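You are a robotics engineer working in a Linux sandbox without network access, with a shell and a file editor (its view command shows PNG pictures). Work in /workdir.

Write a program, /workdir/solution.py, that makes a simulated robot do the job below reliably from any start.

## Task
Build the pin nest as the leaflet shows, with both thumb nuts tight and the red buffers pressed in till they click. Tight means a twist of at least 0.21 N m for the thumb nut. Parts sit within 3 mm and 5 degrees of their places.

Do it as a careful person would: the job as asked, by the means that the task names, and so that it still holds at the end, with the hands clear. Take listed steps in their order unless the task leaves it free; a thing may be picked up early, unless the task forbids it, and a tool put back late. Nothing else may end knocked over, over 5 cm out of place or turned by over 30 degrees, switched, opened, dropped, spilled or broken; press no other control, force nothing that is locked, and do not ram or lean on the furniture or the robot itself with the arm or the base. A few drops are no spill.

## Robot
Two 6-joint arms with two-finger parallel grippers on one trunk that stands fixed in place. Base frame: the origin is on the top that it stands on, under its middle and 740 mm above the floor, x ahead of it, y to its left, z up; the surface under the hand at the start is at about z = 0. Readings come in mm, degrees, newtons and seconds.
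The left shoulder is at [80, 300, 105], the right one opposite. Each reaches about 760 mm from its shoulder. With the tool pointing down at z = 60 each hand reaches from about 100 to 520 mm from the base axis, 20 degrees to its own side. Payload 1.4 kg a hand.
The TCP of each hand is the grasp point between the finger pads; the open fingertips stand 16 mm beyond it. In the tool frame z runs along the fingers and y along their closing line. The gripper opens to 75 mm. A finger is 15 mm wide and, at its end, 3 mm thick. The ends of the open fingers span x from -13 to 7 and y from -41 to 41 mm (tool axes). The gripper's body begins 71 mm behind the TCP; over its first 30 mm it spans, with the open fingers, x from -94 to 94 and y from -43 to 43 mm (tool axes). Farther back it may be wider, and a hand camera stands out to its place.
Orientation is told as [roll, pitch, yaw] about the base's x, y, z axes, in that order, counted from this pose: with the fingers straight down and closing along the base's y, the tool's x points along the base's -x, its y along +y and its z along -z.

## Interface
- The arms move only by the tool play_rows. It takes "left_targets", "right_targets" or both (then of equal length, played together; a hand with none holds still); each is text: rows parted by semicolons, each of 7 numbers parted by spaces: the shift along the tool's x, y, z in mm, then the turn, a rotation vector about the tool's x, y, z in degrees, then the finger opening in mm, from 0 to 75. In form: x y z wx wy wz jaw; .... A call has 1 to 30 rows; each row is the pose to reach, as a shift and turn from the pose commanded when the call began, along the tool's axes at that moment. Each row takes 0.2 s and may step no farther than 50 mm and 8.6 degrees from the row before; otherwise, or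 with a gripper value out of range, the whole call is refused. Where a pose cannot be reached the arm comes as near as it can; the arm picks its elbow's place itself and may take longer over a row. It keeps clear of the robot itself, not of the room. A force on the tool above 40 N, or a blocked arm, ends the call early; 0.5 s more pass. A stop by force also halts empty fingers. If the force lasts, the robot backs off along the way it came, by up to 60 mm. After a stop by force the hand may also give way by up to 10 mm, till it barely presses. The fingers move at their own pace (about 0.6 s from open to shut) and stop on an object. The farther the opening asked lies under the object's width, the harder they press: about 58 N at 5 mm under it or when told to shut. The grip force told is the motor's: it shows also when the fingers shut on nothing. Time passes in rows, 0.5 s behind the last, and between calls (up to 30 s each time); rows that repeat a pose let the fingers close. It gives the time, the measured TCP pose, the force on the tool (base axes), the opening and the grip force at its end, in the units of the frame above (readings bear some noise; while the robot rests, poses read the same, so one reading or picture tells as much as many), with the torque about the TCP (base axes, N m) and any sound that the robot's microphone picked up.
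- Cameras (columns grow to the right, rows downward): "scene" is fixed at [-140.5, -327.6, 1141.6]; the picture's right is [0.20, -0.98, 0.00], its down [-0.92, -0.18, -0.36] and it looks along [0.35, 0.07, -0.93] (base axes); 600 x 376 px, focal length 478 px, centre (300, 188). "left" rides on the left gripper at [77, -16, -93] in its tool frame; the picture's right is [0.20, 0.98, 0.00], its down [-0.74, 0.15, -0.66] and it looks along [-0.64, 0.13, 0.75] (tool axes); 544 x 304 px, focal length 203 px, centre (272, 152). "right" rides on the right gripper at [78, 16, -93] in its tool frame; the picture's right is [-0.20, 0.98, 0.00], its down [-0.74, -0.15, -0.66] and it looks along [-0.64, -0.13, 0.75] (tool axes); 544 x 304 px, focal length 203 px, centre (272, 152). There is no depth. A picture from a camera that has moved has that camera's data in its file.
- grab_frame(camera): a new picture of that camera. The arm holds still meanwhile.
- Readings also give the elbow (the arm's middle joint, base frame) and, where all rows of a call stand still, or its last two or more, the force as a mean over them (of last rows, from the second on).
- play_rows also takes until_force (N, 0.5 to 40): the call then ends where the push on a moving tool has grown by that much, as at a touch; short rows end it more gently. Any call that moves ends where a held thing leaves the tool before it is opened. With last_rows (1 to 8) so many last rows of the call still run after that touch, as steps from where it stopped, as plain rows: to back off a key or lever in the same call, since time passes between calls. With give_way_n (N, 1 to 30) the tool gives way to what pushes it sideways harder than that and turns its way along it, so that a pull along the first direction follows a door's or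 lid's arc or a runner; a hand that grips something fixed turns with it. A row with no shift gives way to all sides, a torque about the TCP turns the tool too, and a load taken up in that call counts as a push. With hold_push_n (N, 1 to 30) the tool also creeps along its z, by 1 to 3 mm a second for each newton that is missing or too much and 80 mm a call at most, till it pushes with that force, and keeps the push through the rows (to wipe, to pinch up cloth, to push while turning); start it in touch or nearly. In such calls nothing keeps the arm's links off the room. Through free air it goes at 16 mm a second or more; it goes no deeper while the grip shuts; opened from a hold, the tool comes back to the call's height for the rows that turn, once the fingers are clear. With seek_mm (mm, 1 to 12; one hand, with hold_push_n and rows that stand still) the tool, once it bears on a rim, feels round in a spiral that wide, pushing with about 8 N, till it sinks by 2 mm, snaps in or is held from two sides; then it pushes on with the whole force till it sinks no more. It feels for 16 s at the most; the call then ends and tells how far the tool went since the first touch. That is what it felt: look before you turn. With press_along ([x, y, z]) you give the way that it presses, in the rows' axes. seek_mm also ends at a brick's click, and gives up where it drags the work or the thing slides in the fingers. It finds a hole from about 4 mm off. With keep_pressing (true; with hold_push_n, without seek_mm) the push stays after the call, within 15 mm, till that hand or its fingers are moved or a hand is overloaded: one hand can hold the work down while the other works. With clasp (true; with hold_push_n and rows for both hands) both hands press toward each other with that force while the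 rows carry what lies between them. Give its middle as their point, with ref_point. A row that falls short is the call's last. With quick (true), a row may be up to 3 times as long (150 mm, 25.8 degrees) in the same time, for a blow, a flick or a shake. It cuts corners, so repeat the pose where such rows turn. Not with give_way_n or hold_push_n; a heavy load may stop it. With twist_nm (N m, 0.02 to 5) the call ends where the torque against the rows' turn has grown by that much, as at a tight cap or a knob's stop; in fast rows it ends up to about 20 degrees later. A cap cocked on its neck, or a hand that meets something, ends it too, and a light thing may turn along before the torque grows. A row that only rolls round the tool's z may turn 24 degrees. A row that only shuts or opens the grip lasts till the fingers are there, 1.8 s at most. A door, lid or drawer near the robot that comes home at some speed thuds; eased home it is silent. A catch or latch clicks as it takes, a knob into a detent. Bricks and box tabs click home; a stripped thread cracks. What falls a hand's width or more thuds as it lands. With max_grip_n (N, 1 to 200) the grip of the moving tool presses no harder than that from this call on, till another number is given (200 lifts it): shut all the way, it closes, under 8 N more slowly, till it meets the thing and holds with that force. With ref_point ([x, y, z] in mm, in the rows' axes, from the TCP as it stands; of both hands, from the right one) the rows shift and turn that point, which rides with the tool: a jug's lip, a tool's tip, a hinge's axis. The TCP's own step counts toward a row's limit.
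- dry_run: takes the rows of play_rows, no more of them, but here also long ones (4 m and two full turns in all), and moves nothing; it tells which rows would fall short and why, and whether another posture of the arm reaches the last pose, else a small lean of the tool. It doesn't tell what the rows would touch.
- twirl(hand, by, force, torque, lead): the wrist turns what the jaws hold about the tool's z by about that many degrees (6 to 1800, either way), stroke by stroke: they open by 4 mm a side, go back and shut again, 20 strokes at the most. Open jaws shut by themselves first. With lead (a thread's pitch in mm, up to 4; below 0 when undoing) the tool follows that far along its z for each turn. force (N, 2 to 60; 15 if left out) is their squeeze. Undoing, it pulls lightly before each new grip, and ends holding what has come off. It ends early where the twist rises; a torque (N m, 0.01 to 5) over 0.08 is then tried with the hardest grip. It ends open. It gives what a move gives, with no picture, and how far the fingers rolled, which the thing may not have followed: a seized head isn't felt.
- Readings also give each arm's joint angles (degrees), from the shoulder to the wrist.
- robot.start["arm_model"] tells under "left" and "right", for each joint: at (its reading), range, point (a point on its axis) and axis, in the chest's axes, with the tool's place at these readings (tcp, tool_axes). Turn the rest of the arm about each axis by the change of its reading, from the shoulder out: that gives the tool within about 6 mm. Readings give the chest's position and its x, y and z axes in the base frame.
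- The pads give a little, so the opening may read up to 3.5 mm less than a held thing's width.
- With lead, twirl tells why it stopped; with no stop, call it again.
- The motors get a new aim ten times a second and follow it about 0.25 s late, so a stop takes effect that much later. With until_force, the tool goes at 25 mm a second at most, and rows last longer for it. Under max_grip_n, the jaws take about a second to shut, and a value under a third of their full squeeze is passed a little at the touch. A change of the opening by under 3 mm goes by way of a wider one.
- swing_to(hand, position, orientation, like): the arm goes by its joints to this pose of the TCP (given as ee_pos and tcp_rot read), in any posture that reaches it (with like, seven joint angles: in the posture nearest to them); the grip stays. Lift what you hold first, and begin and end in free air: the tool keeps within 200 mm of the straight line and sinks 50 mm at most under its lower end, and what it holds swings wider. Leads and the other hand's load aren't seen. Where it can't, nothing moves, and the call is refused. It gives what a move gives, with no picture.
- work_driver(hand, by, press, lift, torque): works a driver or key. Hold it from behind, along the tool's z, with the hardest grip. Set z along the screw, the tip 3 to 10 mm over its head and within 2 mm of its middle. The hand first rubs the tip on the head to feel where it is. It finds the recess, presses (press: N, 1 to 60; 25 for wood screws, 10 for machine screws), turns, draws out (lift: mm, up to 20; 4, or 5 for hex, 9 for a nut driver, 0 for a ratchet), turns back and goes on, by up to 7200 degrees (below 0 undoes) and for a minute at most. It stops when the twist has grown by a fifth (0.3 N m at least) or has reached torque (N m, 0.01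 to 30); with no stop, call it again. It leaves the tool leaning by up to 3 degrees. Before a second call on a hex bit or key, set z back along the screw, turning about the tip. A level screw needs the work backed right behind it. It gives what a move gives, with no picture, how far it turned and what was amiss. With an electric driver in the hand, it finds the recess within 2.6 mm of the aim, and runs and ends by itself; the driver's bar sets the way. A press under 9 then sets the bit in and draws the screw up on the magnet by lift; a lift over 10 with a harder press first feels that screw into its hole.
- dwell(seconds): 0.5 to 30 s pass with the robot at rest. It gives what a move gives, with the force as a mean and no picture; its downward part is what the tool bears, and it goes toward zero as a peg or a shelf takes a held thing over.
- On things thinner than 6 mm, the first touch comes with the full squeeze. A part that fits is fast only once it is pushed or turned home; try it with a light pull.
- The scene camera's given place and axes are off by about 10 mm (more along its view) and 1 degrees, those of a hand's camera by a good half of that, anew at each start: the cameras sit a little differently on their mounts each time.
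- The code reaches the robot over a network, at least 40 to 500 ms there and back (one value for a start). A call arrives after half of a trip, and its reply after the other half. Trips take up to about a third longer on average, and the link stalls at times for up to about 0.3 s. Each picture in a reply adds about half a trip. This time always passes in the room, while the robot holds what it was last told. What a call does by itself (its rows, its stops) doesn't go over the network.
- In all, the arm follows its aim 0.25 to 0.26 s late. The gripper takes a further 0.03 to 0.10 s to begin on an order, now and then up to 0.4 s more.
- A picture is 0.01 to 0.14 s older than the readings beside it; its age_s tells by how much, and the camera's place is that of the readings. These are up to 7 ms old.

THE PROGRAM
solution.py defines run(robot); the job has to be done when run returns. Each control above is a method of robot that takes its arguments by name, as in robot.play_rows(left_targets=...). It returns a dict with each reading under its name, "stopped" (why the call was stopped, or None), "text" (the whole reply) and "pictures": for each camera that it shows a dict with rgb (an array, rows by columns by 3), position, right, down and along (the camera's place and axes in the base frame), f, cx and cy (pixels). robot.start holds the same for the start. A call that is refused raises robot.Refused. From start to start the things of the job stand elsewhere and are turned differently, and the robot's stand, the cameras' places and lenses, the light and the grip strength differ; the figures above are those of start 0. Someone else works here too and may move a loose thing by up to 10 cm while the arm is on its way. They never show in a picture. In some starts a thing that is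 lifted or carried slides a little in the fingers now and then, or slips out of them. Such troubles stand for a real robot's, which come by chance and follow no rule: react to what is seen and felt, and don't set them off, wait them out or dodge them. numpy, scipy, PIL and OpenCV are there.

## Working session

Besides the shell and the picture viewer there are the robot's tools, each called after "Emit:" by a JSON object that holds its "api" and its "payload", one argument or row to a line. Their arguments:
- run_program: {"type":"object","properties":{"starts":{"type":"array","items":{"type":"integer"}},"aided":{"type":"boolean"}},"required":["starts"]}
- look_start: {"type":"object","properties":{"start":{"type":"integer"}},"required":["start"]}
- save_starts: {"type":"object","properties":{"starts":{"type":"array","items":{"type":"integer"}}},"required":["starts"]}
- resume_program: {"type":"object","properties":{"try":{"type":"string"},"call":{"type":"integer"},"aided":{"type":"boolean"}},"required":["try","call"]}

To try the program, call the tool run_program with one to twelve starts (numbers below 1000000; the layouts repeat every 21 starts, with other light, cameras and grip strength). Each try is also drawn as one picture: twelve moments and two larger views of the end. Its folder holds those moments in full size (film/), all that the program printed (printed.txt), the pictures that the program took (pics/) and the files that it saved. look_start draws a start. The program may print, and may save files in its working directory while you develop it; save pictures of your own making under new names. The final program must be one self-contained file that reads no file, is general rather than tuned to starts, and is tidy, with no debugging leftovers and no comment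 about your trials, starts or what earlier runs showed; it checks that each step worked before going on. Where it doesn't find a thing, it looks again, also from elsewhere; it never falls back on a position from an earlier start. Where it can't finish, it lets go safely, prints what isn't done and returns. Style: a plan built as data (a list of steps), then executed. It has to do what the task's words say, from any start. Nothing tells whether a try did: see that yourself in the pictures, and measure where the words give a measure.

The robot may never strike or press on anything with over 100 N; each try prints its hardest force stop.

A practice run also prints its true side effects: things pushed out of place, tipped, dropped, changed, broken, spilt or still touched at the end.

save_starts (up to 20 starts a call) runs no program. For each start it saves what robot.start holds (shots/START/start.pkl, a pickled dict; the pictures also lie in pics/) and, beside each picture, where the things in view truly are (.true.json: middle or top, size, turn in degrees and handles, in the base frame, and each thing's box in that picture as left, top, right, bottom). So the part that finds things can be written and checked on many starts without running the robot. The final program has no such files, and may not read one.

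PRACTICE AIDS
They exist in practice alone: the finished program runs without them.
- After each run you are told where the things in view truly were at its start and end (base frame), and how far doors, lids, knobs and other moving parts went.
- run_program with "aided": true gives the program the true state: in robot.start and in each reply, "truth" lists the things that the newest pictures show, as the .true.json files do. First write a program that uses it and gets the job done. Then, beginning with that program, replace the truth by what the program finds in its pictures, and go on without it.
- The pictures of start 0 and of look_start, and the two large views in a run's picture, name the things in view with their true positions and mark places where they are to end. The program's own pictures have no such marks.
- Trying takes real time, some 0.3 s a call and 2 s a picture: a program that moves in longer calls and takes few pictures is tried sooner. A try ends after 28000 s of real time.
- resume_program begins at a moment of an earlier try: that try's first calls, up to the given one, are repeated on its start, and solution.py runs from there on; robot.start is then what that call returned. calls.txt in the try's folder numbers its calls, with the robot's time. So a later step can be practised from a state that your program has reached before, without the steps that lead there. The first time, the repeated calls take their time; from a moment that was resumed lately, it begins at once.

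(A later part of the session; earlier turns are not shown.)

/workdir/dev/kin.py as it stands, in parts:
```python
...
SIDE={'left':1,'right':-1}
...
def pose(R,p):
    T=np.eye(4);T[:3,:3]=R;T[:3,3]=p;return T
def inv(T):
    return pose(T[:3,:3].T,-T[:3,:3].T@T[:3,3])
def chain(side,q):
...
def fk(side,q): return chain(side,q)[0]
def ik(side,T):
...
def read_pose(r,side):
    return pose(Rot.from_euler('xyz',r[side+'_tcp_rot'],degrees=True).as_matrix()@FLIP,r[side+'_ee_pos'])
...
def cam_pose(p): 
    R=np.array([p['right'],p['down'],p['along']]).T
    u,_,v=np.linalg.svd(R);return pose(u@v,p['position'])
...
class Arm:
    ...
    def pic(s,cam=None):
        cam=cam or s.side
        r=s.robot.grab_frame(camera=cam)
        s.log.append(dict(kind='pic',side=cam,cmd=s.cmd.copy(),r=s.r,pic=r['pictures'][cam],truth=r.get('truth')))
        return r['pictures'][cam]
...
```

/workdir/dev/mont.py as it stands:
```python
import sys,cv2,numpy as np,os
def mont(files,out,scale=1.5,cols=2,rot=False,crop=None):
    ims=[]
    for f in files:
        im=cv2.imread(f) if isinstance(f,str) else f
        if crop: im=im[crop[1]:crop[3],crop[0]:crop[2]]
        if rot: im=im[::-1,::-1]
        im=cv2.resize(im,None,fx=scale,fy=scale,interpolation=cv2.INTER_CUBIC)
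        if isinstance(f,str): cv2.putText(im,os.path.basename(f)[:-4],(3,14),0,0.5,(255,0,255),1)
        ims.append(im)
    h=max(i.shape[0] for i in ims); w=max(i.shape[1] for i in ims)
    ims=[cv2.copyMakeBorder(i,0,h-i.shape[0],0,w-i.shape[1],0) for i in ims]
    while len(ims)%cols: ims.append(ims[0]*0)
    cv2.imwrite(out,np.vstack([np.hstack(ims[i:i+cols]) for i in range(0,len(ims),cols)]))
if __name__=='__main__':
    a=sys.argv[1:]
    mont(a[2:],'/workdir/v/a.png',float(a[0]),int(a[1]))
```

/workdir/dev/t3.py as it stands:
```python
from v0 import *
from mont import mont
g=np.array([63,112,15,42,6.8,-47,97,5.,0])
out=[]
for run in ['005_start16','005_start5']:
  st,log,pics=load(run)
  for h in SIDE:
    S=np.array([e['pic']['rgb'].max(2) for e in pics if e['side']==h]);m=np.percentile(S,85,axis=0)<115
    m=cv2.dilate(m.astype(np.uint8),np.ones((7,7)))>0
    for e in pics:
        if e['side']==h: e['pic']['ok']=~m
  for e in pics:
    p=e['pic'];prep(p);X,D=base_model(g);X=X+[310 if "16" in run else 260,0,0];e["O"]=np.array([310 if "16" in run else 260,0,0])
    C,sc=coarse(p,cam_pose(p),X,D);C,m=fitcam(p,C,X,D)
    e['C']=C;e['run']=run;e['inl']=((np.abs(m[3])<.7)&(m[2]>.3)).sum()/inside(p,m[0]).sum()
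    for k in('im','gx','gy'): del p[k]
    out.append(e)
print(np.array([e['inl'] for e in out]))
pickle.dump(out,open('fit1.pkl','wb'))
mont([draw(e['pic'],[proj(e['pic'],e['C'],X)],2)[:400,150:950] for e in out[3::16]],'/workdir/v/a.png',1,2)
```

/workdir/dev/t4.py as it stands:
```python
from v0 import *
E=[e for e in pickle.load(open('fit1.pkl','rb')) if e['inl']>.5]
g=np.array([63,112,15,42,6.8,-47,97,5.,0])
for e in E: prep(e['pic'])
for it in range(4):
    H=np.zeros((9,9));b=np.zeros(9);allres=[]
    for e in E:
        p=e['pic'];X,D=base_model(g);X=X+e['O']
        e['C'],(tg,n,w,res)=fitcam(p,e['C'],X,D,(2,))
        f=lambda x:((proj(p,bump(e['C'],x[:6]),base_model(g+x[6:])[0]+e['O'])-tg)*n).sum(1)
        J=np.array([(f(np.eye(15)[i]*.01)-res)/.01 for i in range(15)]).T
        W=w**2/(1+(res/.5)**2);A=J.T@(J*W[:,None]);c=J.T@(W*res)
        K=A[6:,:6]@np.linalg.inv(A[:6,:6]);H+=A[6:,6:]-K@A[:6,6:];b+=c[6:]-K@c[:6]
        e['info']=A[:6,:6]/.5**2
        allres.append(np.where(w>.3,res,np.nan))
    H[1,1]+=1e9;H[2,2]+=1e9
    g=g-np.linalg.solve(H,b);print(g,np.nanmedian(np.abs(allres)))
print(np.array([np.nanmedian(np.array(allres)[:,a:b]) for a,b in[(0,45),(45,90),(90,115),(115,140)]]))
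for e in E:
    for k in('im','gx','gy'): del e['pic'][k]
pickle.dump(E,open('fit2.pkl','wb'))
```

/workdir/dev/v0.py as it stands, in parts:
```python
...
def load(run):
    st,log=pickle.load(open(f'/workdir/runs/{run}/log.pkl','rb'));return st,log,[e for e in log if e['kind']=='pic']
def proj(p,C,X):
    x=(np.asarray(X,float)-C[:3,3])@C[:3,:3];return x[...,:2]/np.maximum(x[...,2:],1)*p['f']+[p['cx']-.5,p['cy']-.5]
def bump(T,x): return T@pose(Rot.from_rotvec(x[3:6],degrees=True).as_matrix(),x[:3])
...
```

```bash
cd /workdir/dev; sed -i 's/g=np.array(\[63,112,15,42,6.8,-47,97,5.,0\])/g=np.array([63,112,15,41.5,6.1,-47,94,4.1,0])/' t3.py t4.py; sed -i 's/coarse(p,cam_pose(p),X,D)/coarse(p,cam_pose(p),X,D,40 if "16" in run else 60)/' t3.py; python3 t3.py | tail -3; python3 t4.py
cat > t5.py <<'EOF'
from v0 import *
E=[e for e in pickle.load(open('fit2.pkl','rb')) if e['inl']>.6]
def grav(h,q):
    T,P,A=chain(h,q)
    cs=[((P[1]+P[2])/2,1.3,2),((P[2]+P[3])/2,1.0,3),(P[3],.45,3),(P[4],.4,4),(P[4]+T[:3,2]*70,.75,6)]
    return np.array([sum(np.cross(c-P[j],[0,0,-9.81*m])@A[j] for c,m,k in cs if k>j) for j in range(6)])/1000
def err(A,B):
    D=inv(A)@B;return np.r_[D[:3,3],Rot.from_matrix(D[:3,:3]).as_rotvec(degrees=True)]
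for run in ['005_start16','005_start5']:
  for h in SIDE:
    L=[e for e in E if e['run']==run and e['side']==h]
    for e in L:
        T=read_pose(e['r'],h);e['M']=inv(T)@cam_pose(e['pic'])
    M=L[0]['M'];M=bump(M,np.mean([err(M,e['M']) for e in L],0))
    for e in L:
        e['q']=ik(h,cam_pose(e['pic'])@inv(M));e['g']=grav(h,e['q']);e['lag']=ik(h,e['cmd'])-e['q']
    print(run,h,len(L),'mount spread',np.std([err(M,e['M']) for e in L],0),'raw',np.mean([err(cam_pose(e['pic']),e['C']) for e in L],0))
    for name,use in [('off',[1,1,0,0,0,1]),('off+sag',[1,1,1,0,0,1]),('off+sag+lag',[1,1,1,1,0,1]),('+sign',[1,1,1,0,1,1]),('all',[1,1,1,1,1,1])]:
        U=np.repeat(use,6)
        def res(x,raw=False):
            x=x*U;o=[]
            for e in L:
                q=e['q']+x[:6]+x[12:18]*e['g']+x[18:24]*np.tanh(e['lag']/.2)+x[24:30]*np.tanh(e['g']/.05)
                d=err(e['C'],bump(np.eye(4),x[30:36]*[1,1,1,0,0,0])@fk(h,q)@bump(M,x[6:12]))
                o.append(d if raw else np.linalg.cholesky(np.linalg.inv(np.linalg.inv(e['info'])+np.diag([.3,.3,.3,.1,.1,.1])**2)).T@d)
            return np.array(o) if raw else np.r_[np.ravel(o),x/np.r_[[3]*6,[5]*3,[1]*3,[1]*18,[20,20,20,1,1,1]]]
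        r=least_squares(res,np.zeros(36),loss='soft_l1');x=r.x*U
        print('  ',name,'rms',res(x,True).std(0),'off',x[:6],'cam',x[6:12],'sag',x[12:18],'lag',x[18:24],'sign',x[24:30],'base',x[30:33])
EOF
python3 t5.py | sed 's/  */ /g'
```

```text
 0.87 0.92 0.96 0.97 0.96 0.91 0.85 0.77 0.79 0.92 0.87 0.91 0.89 0.9  0.91 0.91 0.93 0.79 0.74 0.95 0.83 0.91 0.9  0.96 0.94 0.89 0.87 0.89 0.86 0.9  0.95 0.82 0.89
 0.93 0.94 0.92 0.93 0.98 0.85 0.87 0.85 0.86 0.89 0.94 0.96 0.96 0.78 0.81 0.83 0.86 0.84 0.92 0.92 0.91 1.   0.96 0.88 0.93 0.92 0.96 0.93 0.9  0.98 0.9  0.84 0.84
 0.89 0.9  0.96 0.87 0.85 0.97 0.96 0.87 0.82 0.76 0.87 0.9  0.84 0.87 0.93 0.76 0.78 0.63 0.77 0.88 0.84 0.85 0.88 0.89 0.95 0.9  0.91 0.85 0.91]
[ 63.08 112.    15.    41.51   6.05 -47.1   93.97   4.05  -0.09] 0.25194796881547754
[ 63.11 112.    15.    41.51   6.02 -47.15  93.95   4.02  -0.13] 0.24515025873756863
[ 63.13 112.    15.    41.51   6.   -47.17  93.93   4.    -0.15] 0.2464690348593323
[ 63.14 112.    15.    41.51   5.98 -47.19  93.92   3.99  -0.16] 0.24626226824205275
[-0.   -0.01 -0.    0.06]
005_start16 left 32 mount spread [1.02 0.48 0.55 0.12 0.28 0.25] raw [ 16.08 -9.77 -23.74 -1.9 1.21 -2.42]
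 off rms [1.34 0.99 0.66 0.19 0.28 0.33] off [-0.05 0.65 -0.29 -3.95 0.9 2.43] cam [-0.35 1.18 -8.17 0.77 -0.14 -0.36] sag [ 0. -0. -0. 0. 0. -0.] lag [-0. 0. -0. -0. 0. -0.] sign [-0. -0. -0. -0. -0. -0.] base [-19.17 52.01 -1.75]
 off+sag rms [1.31 1. 0.63 0.2 0.27 0.33] off [ 0.01 0.26 -0.65 -3.98 0.9 2.48] cam [-0.36 1.47 -8.25 0.77 -0.13 -0.35] sag [ 0. 0.03 0.12 -0.08 -0.21 0. ] lag [-0. 0. 0. 0. 0. 0.] sign [-0. 0. -0. -0. -0. -0.] base [-18.35 51.57 -1.82]
 off+sag+lag rms [1.29 0.86 0.69 0.21 0.23 0.16] off [ 0.02 0.42 -1.1 -3.87 0.86 2.46] cam [-0.43 0.3 -7.18 0.67 -0.13 -0.34] sag [-0. 0.04 0.15 0.02 -0.16 -0. ] lag [-0.19 -0.05 -0.01 -0.06 -0.1 -0.23] sign [ 0. 0. -0. 0. -0. 0.] base [-18.9 52.33 -0.69]
 +sign rms [1.31 1.01 0.61 0.2 0.27 0.33] off [-0.02 0.3 -0.55 -4.02 0.89 2.46] cam [-0.37 1.31 -8.05 0.78 -0.13 -0.35] sag [-0. 0.02 0.1 -0.06 -1.4 0. ] lag [ 0. -0. -0. -0. 0. -0.] sign [-0. 0.03 -0.06 0.02 0.19 -0. ] base [-18.69 51.69 -1.6 ]
 all rms [1.29 0.87 0.68 0.21 0.23 0.17] off [-0. 0.41 -1.05 -3.89 0.84 2.44] cam [-0.4 0.25 -7.15 0.69 -0.12 -0.34] sag [-0. 0.03 0.15 -0. -1.03 -0. ] lag [-0.18 -0.05 -0.01 -0.06 -0.11 -0.23] sign [-0. 0.05 -0.11 0.02 0.13 0. ] base [-19.1 52.32 -0.62]
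005_start16 right 32 mount spread [0.81 0.25 0.39 0.12 0.26 0.27] raw [11.01 19.67 29.58 3.15 1.69 -2.4 ]
 off rms [1.63 2. 0.85 0.34 0.37 0.29] off [-0.15 0.29 0.18 3.02 0.47 -2.64] cam [ 2.21 5.82 -1.37 0.54 0.17 -0.38] sag [-0. 0. 0. -0. -0. 0.] lag [ 0. 0. 0. -0. 0. -0.] sign [-0. 0. -0. -0. -0. 0.] base [11.7 52.35 -6.52]
 off+sag rms [1.61 1.68 0.78 0.29 0.38 0.25] off [-0.18 -0.61 1.71 2.45 0.47 -2.65] cam [ 2.37 3.78 1.07 0.52 0.17 -0.39] sag [ 0. 0.07 -0.15 0.93 1.74 -0. ] lag [-0. 0. 0. -0. -0. -0.] sign [-0. 0. -0. 0. -0. 0.] base [12.52 53.33 -2.27]
 off+sag+lag rms [1.49 1.71 0.72 0.3 0.29 0.23] off [-0.14 -0.3 0.31 2.88 0.52 -2.62] cam [ 2.42 3.84 0.38 0.48 0.16 -0.41] sag [ 0. 0.07 -0. 0.62 1.56 0. ] lag [-0.2 -0.08 -0.02 -0.09 -0.12 -0.18] sign [-0. 0. -0. 0. -0. 0.] base [12.24 52.78 -4.25]
 +sign rms [1.61 1.67 0.78 0.29 0.38 0.26] off [-0.15 -0.53 1.6 2.41 0.47 -2.62] cam [ 2.39 3.76 1.06 0.53 0.17 -0.39] sag [ 0. 0.07 -0.15 0.84 1.9 -0. ] lag [-0. -0. -0. -0. 0. 0.] sign [-0. -0.06 0.16 0.04 -0.03 0. ] base [12.6 53.17 -2.12]
 all rms [1.48 1.71 0.72 0.3 0.29 0.23] off [-0.13 -0.3 0.27 2.88 0.52 -2.61] cam [ 2.44 3.84 0.43 0.47 0.16 -0.41] sag [ 0. 0.07 0.01 0.6 0.88 -0. ] lag [-0.2 -0.08 -0.02 -0.09 -0.13 -0.18] sign [-0. -0.03 0.03 0.01 0.11 -0. ] base [12.32 52.8 -4.22]
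005_start5 left 32 mount spread [1.71 0.63 1.33 0.55 0.77 0.56] raw [ 28. -5.33 -16.09 1.09 -0.09 1.86]
 off rms [1.54 1.86 1.04 0.39 0.29 0.23] off [-0.56 0.05 0.49 1.53 0.79 -1.51] cam [-4.53 3.42 -2.96 -0.02 -0.27 0.37] sag [0. 0. 0. 0. 0. 0.] lag [-0. -0. -0. -0. -0. -0.] sign [-0. 0. 0. -0. 0. 0.] base [ 3.19 44.52 -6.62]
 off+sag rms [1.45 1.85 1.03 0.38 0.3 0.23] off [-0.51 -0.74 3.43 0.79 0.75 -1.46] cam [-4.57 3.36 -3.08 -0.06 -0.24 0.39] sag [-0. 0.05 -0.34 0.52 0.33 0. ] lag [ 0. -0. -0. 0. 0. -0.] sign [ 0. 0. 0. 0. 0. -0.] base [ 4.82 43.19 -4.27]
 off+sag+lag rms [1.33 1.84 0.9 0.43 0.28 0.23] off [-0.5 -0.43 3.27 1.3 0.73 -1.51] cam [-4.34 2.81 -3.26 -0.19 -0.25 0.38] sag [ 0. 0.04 -0.44 0.54 0.57 0. ] lag [-0.18 -0.01 0.02 -0.11 -0.15 -0.19] sign [-0. 0. -0. 0. 0. -0.] base [ 4.52 43.42 -5.83]
 +sign rms [1.45 1.86 1. 0.38 0.31 0.23] off [-0.5 -0.67 3.28 0.8 0.76 -1.46] cam [-4.56 3.36 -3.08 -0.05 -0.24 0.4 ] sag [-0. 0.05 -0.36 0.57 -0.4 0. ] lag [-0. 0. -0. 0. 0. 0.] sign [ 0. -0.07 0.25 -0.04 0.13 0. ] base [ 4.84 43.21 -4.19]
 all rms [1.33 1.86 0.87 0.44 0.28 0.23] off [-0.47 -0.37 3.13 1.26 0.73 -1.48] cam [-4.3 2.65 -3.14 -0.18 -0.24 0.38] sag [ 0. 0.05 -0.45 0.69 -0.21 0. ] lag [-0.19 -0.02 0.03 -0.1 -0.14 -0.19] sign [-0. -0.04 0.25 -0.11 0.14 0. ] base [ 4.54 43.65 -5.2 ]
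005_start5 right 32 mount spread [1.69 0.39 1.27 0.45 0.68 0.59] raw [24.74 14.8 22.07 1.39 -1.45 -0.8 ]
 off rms [2.53 2.03 1.83 0.29 0.53 0.42] off [ 0.12 -0.36 1.44 -0.21 1.27 0.78] cam [ 3.62 4.43 -9.48 0.72 -0.46 -0.73] sag [-0. -0. -0. -0. -0. 0.] lag [ 0. -0. 0. -0. 0. -0.] sign [ 0. 0. 0. 0. -0. -0.] base [ 3.12 51.99 -3.71]
 off+sag rms [2.36 1.94 1.9 0.28 0.5 0.39] off [ 0.07 -0.99 -2.02 -0.16 1.3 0.72] cam [ 3.7 3.1 -7.97 0.71 -0.43 -0.73] sag [-0. 0.06 0.66 0.03 0.97 0. ] lag [-0. -0. 0. 0. 0. -0.] sign [ 0. -0. 0. 0. 0. 0.] base [ 3.02 52.58 -2.26]
 off+sag+lag rms [2.34 1.91 1.89 0.27 0.5 0.34] off [ 0.08 -1.07 -1.96 0.03 1.3 0.74] cam [ 3.7 2.89 -8.46 0.66 -0.43 -0.72] sag [ 0. 0.08 0.61 -0.04 0.45 0. ] lag [-0.11 -0.05 -0.01 -0.04 -0.13 -0.17] sign [ 0. -0. -0. -0. -0. -0.] base [ 3.29 52.69 -3.28]
 +sign rms [2.35 1.94 1.9 0.28 0.5 0.39] off [ 0.07 -0.88 -1.89 0.05 1.3 0.72] cam [ 3.7 3.05 -7.91 0.7 -0.43 -0.72] sag [0. 0.06 0.66 0.06 0.86 0. ] lag [ 0. 0. -0. -0. 0. -0.] sign [ 0. -0.09 -0.18 -0.2 0.02 0. ] base [ 3.02 52.55 -2.24]
 all rms [2.32 1.92 1.89 0.27 0.5 0.35] off [ 0.08 -0.93 -1.85 0.57 1.31 0.73] cam [ 3.68 2.71 -8.27 0.64 -0.43 -0.72] sag [ 0. 0.08 0.61 0.07 0.12 -0. ] lag [-0.12 -0.05 -0.01 -0.03 -0.13 -0.18] sign [ 0. -0.1 -0.18 -0.53 0.07 -0. ] base [ 3.19 52.64 -3.17]
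```

```bash
cd /workdir/dev; cat > t5.py <<'EOF'
from v0 import *
E=[e for e in pickle.load(open('fit2.pkl','rb')) if e['inl']>.6]
def grav(h,q):
    T,P,A=chain(h,q)
    cs=[((P[1]+P[2])/2,1.3,2),((P[2]+P[3])/2,1.0,3),(P[3],.45,3),(P[4],.4,4),(P[4]+T[:3,2]*70,.75,6)]
    return np.array([sum(np.cross(c-P[j],[0,0,-9.81*m])@A[j] for c,m,k in cs if k>j) for j in range(6)])/1000
def err(A,B):
    D=inv(A)@B;return np.r_[D[:3,3],Rot.from_matrix(D[:3,:3]).as_rotvec(degrees=True)]
for run in ['005_start16','005_start5']:
  st=load(run)[0]
  print([ (t['name'],t['centre']) for e in E if e['run']==run for t in (e['truth'] or []) if t['name']=='nest base'][:1])
  for h in SIDE:
    L=[e for e in E if e['run']==run and e['side']==h]
    M=inv(read_pose(st,h))@cam_pose(st['pictures'][h])
    for e in L:
        e['C'][1,3]-=50
        e['q']=ik(h,cam_pose(e['pic'])@inv(M));e['g']=grav(h,e['q']);e['lag']=ik(h,e['cmd'])-e['q'];e['mv']=e['q']-ik(h,read_pose(e['r'],h))
    print(run,h,len(L),'moving',np.std([e['mv'] for e in L],0),'raw',np.mean([err(cam_pose(e['pic']),e['C']) for e in L],0))
    for name,use in [('off',[1,1,0,0,0,0]),('off+base',[1,1,0,0,0,1]),('off+sag',[1,1,1,0,0,0]),('off+sag+lag',[1,1,1,1,0,0]),('all',[1,1,1,1,1,1])]:
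        U=np.repeat(use,6)
        def res(x,raw=False):
            x=x*U;o=[]
            for e in L:
                q=e['q']+x[:6]+x[12:18]*e['g']+x[18:24]*np.tanh(e['lag']/.2)+x[24:30]*np.tanh(e['g']/.05)
                d=err(e['C'],bump(np.eye(4),x[30:36]*[1,1,1,1,1,0])@fk(h,q)@bump(M,x[6:12]))
                o.append(d if raw else np.linalg.cholesky(np.linalg.inv(np.linalg.inv(e['info'])+np.diag([.3,.3,.3,.1,.1,.1])**2)).T@d)
            return np.array(o) if raw else np.r_[np.ravel(o),x/np.r_[[3]*6,[5]*3,[1]*3,[1]*18,[20,20,20,1,1,1]]]
        r=least_squares(res,np.zeros(36),loss='soft_l1');x=r.x*U
        print('  ',name,'cost %.0f'%r.cost,'mad',1.48*np.median(np.abs(res(x,True)),0),*[f'{n} {x[6*i:6*i+6]}' for i,n in enumerate(['off','cam','sag','lag','sign','base']) if use[i]])
EOF
python3 t5.py | sed 's/  */ /g'
```

```text
[('nest base', [310.0, -50.0, 24.0])]
005_start16 left 32 moving [0.09 0.05 0.12 0.16 0.16 0.39] raw [-12.55 -6.01 -6.06 -1.9 1.21 -2.42]
 off cost 480 mad [2.31 2.02 3.27 0.41 0.58 0.44] off [ 2.08 -1.84 3.79 -5.15 1.3 4.18] cam [ 0.25 3.74 -11.26 0.38 -0.15 -0.59]
 off+base cost 149 mad [1.12 0.92 0.61 0.13 0.21 0.36] off [ 0.03 0.64 -0.09 -4.01 0.58 2.6 ] cam [-0.18 1.34 -8.23 0.74 -0.11 -0.37] base [-16.85 2.86 -3.21 0.19 -0.42 0. ]
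 off+sag cost 397 mad [1.96 1.47 1.99 0.51 0.57 0.52] off [ 2.11 -3.67 7.84 -5.43 1.31 4.28] cam [ -0.07 3.31 -10.15 0.67 -0.11 -0.49] sag [-0. 0.23 -0.71 0.69 0.79 0. ]
 off+sag+lag cost 340 mad [2.03 1.76 1.96 0.44 0.36 0.47] off [ 2.1 -3.47 7.06 -5.18 1.25 4.27] cam [ 0.01 2.53 -10.06 0.57 -0.08 -0.46] sag [-0. 0.22 -0.63 0.59 -0.03 0. ] lag [-0.08 -0.06 -0.06 -0.1 -0.26 -0.31]
 all cost 84 mad [1.08 0.79 0.8 0.18 0.12 0.17] off [ 0.19 0.5 -1.49 -3.77 0.54 2.7 ] cam [-0.29 0.2 -6.82 0.65 -0.12 -0.37] sag [ 0. 0.04 0.28 -0.23 -0.3 0. ] lag [-0.18 -0.06 -0.02 -0.07 -0.1 -0.22] sign [-0. 0.05 -0.15 0.09 0.08 0. ] base [-15.46 2.56 -1.6 -0.06 -0.65 0. ]
005_start16 right 32 moving [0.08 0.05 0.08 0.14 0.19 0.3 ] raw [-9.06 1.95 2.3 3.15 1.69 -2.4 ]
 off cost 324 mad [2.57 2.83 1.24 0.38 0.28 0.32] off [-1.11 1.91 -1.28 2.73 0.6 -3.57] cam [ 1.59 3.21 2.83 0.68 0.27 -0.26]
 off+base cost 160 mad [1.31 1.42 0.83 0.25 0.28 0.24] off [-0.16 -0.84 0.1 3.1 0.21 -2.57] cam [ 2.2 5.65 -1.31 0.55 0.19 -0.36] base [ 11.65 -0.39 -11.66 -1.13 0.43 0. ]
 off+sag cost 294 mad [2.43 2.82 1.22 0.4 0.42 0.28] off [-1.13 2.55 -1.39 2.97 0.58 -3.55] cam [ 1.76 1.76 3.99 0.61 0.23 -0.31] sag [-0. -0.08 -0.08 0.8 1.18 0. ]
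 off+sag+lag cost 244 mad [2.74 2.78 0.93 0.48 0.38 0.19] off [-1.19 2.89 -2.33 3.08 0.6 -3.6 ] cam [ 1.86 1.36 3. 0.5 0.25 -0.32] sag [-0. -0.09 0.05 0.61 1.54 -0. ] lag [-0.25 -0.08 -0.03 -0.09 0. -0.19]
 all cost 94 mad [1.22 1.59 0.45 0.23 0.17 0.19] off [-0.03 -0.69 -0.13 2.86 0.23 -2.45] cam [ 2.36 4.31 -0.28 0.51 0.19 -0.36] sag [-0. 0.07 0.1 0.45 0.58 0. ] lag [-0.17 -0.06 -0.02 -0.08 -0.12 -0.2 ] sign [ 0. -0.07 -0.01 0.06 0.07 -0. ] base [14.05 0.87 -8.18 -0.57 -0.12 0. ]
[('nest base', [260.0, -50.0, 24.0])]
005_start5 left 32 moving [0.12 0.18 0.18 0.6 0.52 0.82] raw [-0.03 -1.59 2.8 1.09 -0.09 1.86]
 off cost 227 mad [1.46 2.22 0.94 0.3 0.33 0.22] off [-0.34 1.13 -0.11 1.02 0.83 -1.31] cam [-4.45 0.62 0.02 -0.03 -0.18 0.42]
 off+base cost 132 mad [1.11 0.96 1.18 0.27 0.3 0.21] off [-0.23 -0.45 1.34 1. 0.08 -1.04] cam [-3.54 3.13 -2.89 0.01 -0.32 0.2 ] base [ 8.71 -2.19 -8.81 0.82 -0.76 0. ]
 off+sag cost 206 mad [1.48 2.43 0.89 0.4 0.32 0.23] off [-0.35 1.46 -0.7 0.91 0.82 -1.34] cam [-4.39 -0.16 0.43 -0.07 -0.24 0.36] sag [-0. -0.05 0.09 0.69 0.36 0. ]
 off+sag+lag cost 165 mad [1.87 2.4 0.72 0.41 0.26 0.26] off [-0.32 1.53 -0. 1.04 0.84 -1.36] cam [-4.08 -0.66 0.6 -0.19 -0.28 0.31] sag [ 0. -0.04 -0.09 0.95 0.58 -0. ] lag [-0.19 -0.05 0.01 -0.1 -0.17 -0.2 ]
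 all cost 73 mad [0.99 1.01 0.78 0.25 0.24 0.15] off [-0.15 0.18 0.82 1.09 0.09 -1. ] cam [-3.72 1.37 -1.31 -0.08 -0.27 0.26] sag [-0. 0.05 0.03 0.54 0.27 0. ] lag [-0.17 -0.06 0.01 -0.1 -0.1 -0.17] sign [0. 0.02 0.09 0.02 0.22 0. ] base [10.11 -3.41 -4.69 0.05 -1.36 0. ]
005_start5 right 32 moving [0.07 0.06 0.11 0.38 0.48 0.78] raw [ 3.46 -1.58 -5.43 1.39 -1.45 -0.8 ]
 off cost 209 mad [1.57 1.98 0.98 0.28 0.47 0.3 ] off [-0.03 0.21 1.12 -0.52 1.28 0.65] cam [ 3.48 2.9 -7.62 0.76 -0.44 -0.74]
 off+base cost 175 mad [1.53 1.11 0.85 0.28 0.42 0.26] off [ 0.14 -0.73 1.27 -0.1 0.91 0.86] cam [ 3.27 3.97 -9.46 0.66 -0.42 -0.64] base [ 4.16 -0.19 -7.59 -0.69 -0.17 0. ]
 off+sag cost 186 mad [1.47 1.51 0.94 0.19 0.43 0.24] off [-0.02 0.11 -4.02 -0.1 1.3 0.66] cam [ 3.63 1.62 -6.16 0.73 -0.42 -0.74] sag [-0. 0.01 0.87 0.1 0.82 0. ]
 off+sag+lag cost 165 mad [1.36 1.35 0.86 0.25 0.3 0.17] off [-0.03 0.12 -3.86 -0.05 1.31 0.67] cam [ 3.61 1.11 -6.43 0.67 -0.41 -0.72] sag [-0. 0.02 0.82 0.09 0.38 0. ] lag [-0.11 -0.05 -0.01 -0.03 -0.13 -0.15]
 all cost 133 mad [1.26 0.89 0.87 0.16 0.28 0.19] off [ 0.13 -0.64 -0.86 0.14 0.86 0.89] cam [ 3.42 2.29 -8.08 0.62 -0.4 -0.63] sag [-0. 0.07 0.39 0.14 0.35 0. ] lag [-0.12 -0.06 0.01 -0.05 -0.12 -0.17] sign [ 0. -0.07 -0.09 -0.07 0.08 -0. ] base [ 5.51 0.8 -5.06 -0.24 -0.63 0. ]
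```

```bash
cd /workdir/dev; cat > t6.py <<'EOF'
exec(open('t5.py').read().split("for run in")[0])
def fk2(side,q,d):
    s=SIDE[side]
    R1=rx(d[3])@ry(d[4])@rz(-s*q[0]);p0=np.array([60,300.*s,105])+d[:3];p1=p0+R1@[20+d[5],d[6],0]
    R2=R1@ry(q[1]);p2=p1+R2@[0,0,264+d[7]]
    R3=R2@ry(q[2]-90);p3=p2+R3@[245+d[8],0,60]
    R4=R3@rx(d[12])@rz(d[13])@ry(q[3]-90);p4=p3+R4@[d[10],0,-74-d[9]]
    R5=R4@rx(s*(q[4]-90));R6=R5@ry(d[11])@rz(s*q[5])
    return pose(R6@FLIP,p4+R6@[-44,0,-166.3])
names=dict(off=(range(0,6),3),cam=(range(6,12),[5,5,5,1,1,1]),sag=(range(12,18),.5),lag=(range(18,24),.3),gain=(range(24,30),3),base=(range(30,33),10),tilt=(range(33,35),1),sh=(range(35,37),5),link=(range(37,40),5),twist=(range(40,44),[3,1,1,1]))
for run in ['005_start16','005_start5']:
  st=load(run)[0]
  for h in SIDE:
    L=[e for e in E if e['run']==run and e['side']==h]
    M=inv(read_pose(st,h))@cam_pose(st['pictures'][h])
    for e in L:
        e['C'][1,3]-=50
        e['q']=ik(h,cam_pose(e['pic'])@inv(M));e['g']=grav(h,e['q']);e['lag']=ik(h,e['cmd'])-e['q']
        e['W']=np.linalg.cholesky(np.linalg.inv(np.linalg.inv(e['info'])+np.diag([.3,.3,.3,.1,.1,.1])**2)).T
    print(run,h)
    for use in ['off cam lag sag base','off cam lag sag link','off cam lag sag gain','off cam lag sag link base','off cam lag sag base tilt sh link twist gain']:
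        idx=np.concatenate([list(names[n][0]) for n in use.split()]);sg=np.concatenate([np.ones(len(names[n][0]))*names[n][1] for n in use.split()])
        def res(y,raw=False):
            x=np.zeros(44);x[idx]=y;o=[]
            for e in L:
                q=e['q']+x[:6]+x[12:18]*e['g']+x[18:24]*np.tanh(e['lag']/.2)+x[24:30]*(e['q']-[0,20,80,70,90,0])/100
                d=err(e['C'],fk2(h,q,x[30:])@bump(M,x[6:12]))
                o.append(d if raw else e['W']@d)
            return np.array(o) if raw else np.r_[np.ravel(o),y/sg]
        r=least_squares(res,np.zeros(len(idx)),loss='soft_l1');x=np.zeros(44);x[idx]=r.x
        print('  cost %.0f'%r.cost,'mad',1.48*np.median(np.abs(res(r.x,True)),0),*[f'{n} {x[names[n][0]]}' for n in use.split() if n not in ('lag',)])
EOF
python3 t6.py | sed 's/  */ /g'
```

```text
005_start16 left
 cost 102 mad [0.95 1.02 0.69 0.21 0.16 0.14] off [ 0.08 0.31 -1.14 -3.82 0.89 2.48] cam [-0.49 0.52 -7.26 0.66 -0.15 -0.35] sag [-0. 0.04 0.16 -0.02 -0.08 0. ] base [-18.52 2.05 -1.13]
 cost 310 mad [1.62 1.61 1.89 0.49 0.37 0.39] off [ 2.06 -2.84 1.88 -4.06 1.27 4.21] cam [ -0.11 7.61 -16.51 0.54 -0.1 -0.48] sag [ 0. 0.2 0.03 0.58 -1.82 -0. ] link [ 1.28 -4.2 15.4 ]
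 cost 319 mad [2.02 1.65 2.05 0.6 0.32 0.43] off [ 1.15 -3.12 5.23 -5.25 1.15 4.2 ] cam [ -0.23 2.45 -10.22 0.64 -0.02 -0.35] sag [-0. 0.18 -0.28 0.47 -0.06 -0. ] gain [ 1.79 1.08 0.38 1.37 0.43 -0.23]
 cost 99 mad [0.89 1.01 0.61 0.2 0.14 0.12] off [ 0.09 0.26 -1.76 -3.9 0.88 2.5 ] cam [-0.51 0.87 -7.84 0.63 -0.15 -0.35] sag [-0. 0.04 0.29 0.13 -0.21 -0. ] link [ 1. -1.14 3.91] base [-18.23 1.94 1. ]
 cost 79 mad [0.59 0.9 0.51 0.17 0.13 0.15] off [ 0.21 0.83 -1.54 -3.2 0.59 2.59] cam [-0.15 0.6 -7.37 0.62 -0.11 -0.37] sag [-0. 0.01 0.2 -0.24 -0.04 0. ] base [-16.58 4.56 -1.54] tilt [-0.17 -0.63] sh [ 1.71 -2.74] link [ 1.17 -0.52 3.21] twist [-0.35 -0.12 0.01 -0.14] gain [-0.48 0.21 -0.14 -0.9 -0.24 -0.02]
005_start16 right
 cost 111 mad [1.31 1.51 0.33 0.33 0.19 0.21] off [-0.14 -0.31 0.26 2.89 0.52 -2.61] cam [ 2.46 3.82 0.25 0.49 0.17 -0.4 ] sag [-0. 0.07 0.01 0.61 1.47 -0. ] base [12.32 2.83 -4.41]
 cost 220 mad [2.34 2.25 1.17 0.3 0.27 0.19] off [-1.17 1.03 0.49 2.58 0.6 -3.61] cam [ 1.7 0.13 4.34 0.48 0.25 -0.3 ] sag [-0. -0.03 -0.1 0.53 1.64 0. ] link [4.36 5.21 0.62]
 cost 212 mad [1.92 2.44 1.02 0.51 0.44 0.27] off [-0.2 2.41 -1.59 2.94 0.6 -3.62] cam [ 1.9 1.96 1.83 0.44 0.22 -0.35] sag [-0. -0.01 -0.09 0.54 0.07 0. ] gain [-1.95 -0.9 1.4 0.39 -1.37 -0.21]
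 cost 109 mad [1.39 1.74 0.35 0.32 0.22 0.2 ] off [-0.15 -0.44 0.05 2.72 0.52 -2.63] cam [ 2.41 4.04 0.01 0.49 0.17 -0.4 ] sag [0. 0.07 0.09 0.78 1.43 0. ] link [ 1.32 -0.42 3.44] base [12.35 3.06 -2.18]
 cost 91 mad [1.1 1.69 0.38 0.23 0.18 0.17] off [ 0.04 -1.22 -0.95 2.97 0.33 -2.46] cam [ 2.34 4.98 -1.06 0.54 0.17 -0.38] sag [-0. 0.15 0.17 0.45 0.07 0. ] base [13.38 2.93 -4.31] tilt [-0.67 -0.04] sh [-1.39 -1.22] link [ 0.38 -1.57 2.33] twist [ 0.87 -0.05 0.13 0.04] gain [-0.12 -1.2 0.49 0.08 -0.7 -0.16]
005_start5 left
 cost 138 mad [1.13 1.77 0.71 0.31 0.26 0.24] off [-0.48 -0.41 2.78 1.35 0.73 -1.48] cam [-4.34 2.84 -3.07 -0.19 -0.23 0.39] sag [-0. 0.05 -0.36 0.49 0.44 0. ] base [ 4.51 -6.35 -5.76]
 cost 164 mad [1.52 1.98 0.63 0.38 0.24 0.24] off [-0.35 1.37 0.55 0.88 0.83 -1.37] cam [-4.19 -0.68 0.51 -0.19 -0.28 0.33] sag [-0. -0.04 -0.13 0.88 0.56 0. ] link [1.73 0.54 0.75]
 cost 165 mad [1.88 2.34 0.7 0.41 0.24 0.28] off [-0.26 1.8 -0.49 0.99 0.85 -1.35] cam [-4.08 -0.53 0.46 -0.19 -0.29 0.31] sag [ 0. -0.08 0.01 0.95 -0.02 0. ] gain [-0.12 0.43 -0.08 0.27 -0.55 -0.06]
 cost 133 mad [1.23 1.82 0.61 0.31 0.26 0.24] off [-0.47 -0.25 2.43 1.33 0.73 -1.46] cam [-4.42 3.59 -3.71 -0.18 -0.24 0.39] sag [-0. 0.04 -0.34 0.75 0.4 -0. ] link [ 1.1 -2.29 4.25] base [ 5.18 -6.96 -4.15]
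 cost 70 mad [1.09 0.94 0.59 0.23 0.22 0.12] off [-0.59 0.21 0.89 1.07 -0.3 -1.02] cam [-3.8 2.06 -1.78 -0.04 -0.27 0.26] sag [0. 0.06 0.01 0.31 0.04 0. ] base [ 9.17 -4.67 -4.49] tilt [ 0. -1.29] sh [-1.57 -1.99] link [ 0.5 -1.71 0.23] twist [0.5 0.09 0.48 0.04] gain [ 0.61 -0.34 0.05 -0.22 -1.07 -0.01]
005_start5 right
 cost 152 mad [1.5 1.24 0.88 0.19 0.34 0.16] off [ 0.07 -1.07 -1.74 0.01 1.29 0.75] cam [ 3.68 2.99 -8.61 0.66 -0.43 -0.73] sag [ 0. 0.08 0.57 -0.03 0.35 -0. ] base [ 3.29 2.76 -3.38]
 cost 162 mad [1.54 1.3 0.8 0.19 0.31 0.14] off [-0.04 -0.84 -2.22 -0.14 1.3 0.66] cam [ 3.65 0.87 -6.24 0.66 -0.41 -0.73] sag [-0. 0.08 0.64 0.22 0.37 0. ] link [ 0.12 2.77 -0.56]
 cost 161 mad [1.28 1.49 1.02 0.25 0.33 0.18] off [ 0.15 -0.29 -3.34 -0.37 1.32 0.64] cam [ 3.57 1.55 -7.24 0.67 -0.41 -0.72] sag [ 0. 0.07 0.75 0.44 -0.01 0. ] gain [-0.35 -0.71 0.2 0.98 -0.31 -0.2 ]
 cost 152 mad [1.55 1.09 0.92 0.19 0.35 0.16] off [ 0.06 -1.28 -1.6 0.08 1.29 0.74] cam [ 3.68 2.83 -8.44 0.66 -0.43 -0.73] sag [-0. 0.09 0.56 0.02 0.35 0. ] link [0.31 0.8 0.17] base [ 3.08 2.59 -3.59]
 cost 127 mad [1.16 0.86 0.72 0.19 0.23 0.13] off [ 0.47 -1.22 -0.44 0.61 0.93 1.03] cam [ 3.39 2.77 -8.72 0.67 -0.41 -0.62] sag [0. 0.12 0.28 0.09 0.01 0. ] base [ 3.24 0.18 -3.48] tilt [-0.35 -0.7 ] sh [ 2.26 -0.86] link [-0.74 -0.73 0.33] twist [ 0.88 -0.45 0.13 0.2 ] gain [-0.66 -0.48 0.28 -0.13 -0.8 -0.11]
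```

```bash
cd /workdir/dev
cat > t7.py <<'EOF'
from v0 import *
from mont import mont
E=[e for e in pickle.load(open('fit2.pkl','rb')) if e['inl']>.75]
ims=[]
for name,N,R in [('steel nest pin',12,50),('brass datum pin',6,50),('spacer sleeve',6,20),('thumb nut',6,25),('push-in buffer',6,25)]:
    c=[]
    for e in E:
        C=e['C'].copy();C[1,3]-=50
        for t in e['truth']:
            if t['name']!=name: continue
            P=np.array(t['centre']);uv=proj(e['pic'],C,P);d=P-C[:3,3];D=np.linalg.norm(d)
            if 25<uv[0]<520 and 25<uv[1]<280 and d@C[:3,2]>0 and e['pic']['ok'][int(uv[1])-15:int(uv[1])+15,int(uv[0])-15:int(uv[0])+15].all():
                c.append((d@C[:3,2]+np.random.rand()*40-(150 if t['tilt']>10 else 0),e,C,P,d/D))
    c.sort(key=lambda x:x[0])
    for _,e,C,P,z in c[:N]:
        x=np.cross(z,[0,0,1]);x/=np.linalg.norm(x);y=np.cross(z,x);g=np.linspace(-R,R,260)
        uv=proj(e['pic'],C,P+g[None,:,None]*x+g[:,None,None]*y).astype(np.float32)
        ims.append(cv2.remap(e['pic']['rgb'],uv[...,0],uv[...,1],cv2.INTER_CUBIC)[...,::-1])
mont(ims,'/workdir/v/a.png',1,6)
EOF
python3 t7.py
```

```text
(no output)
```

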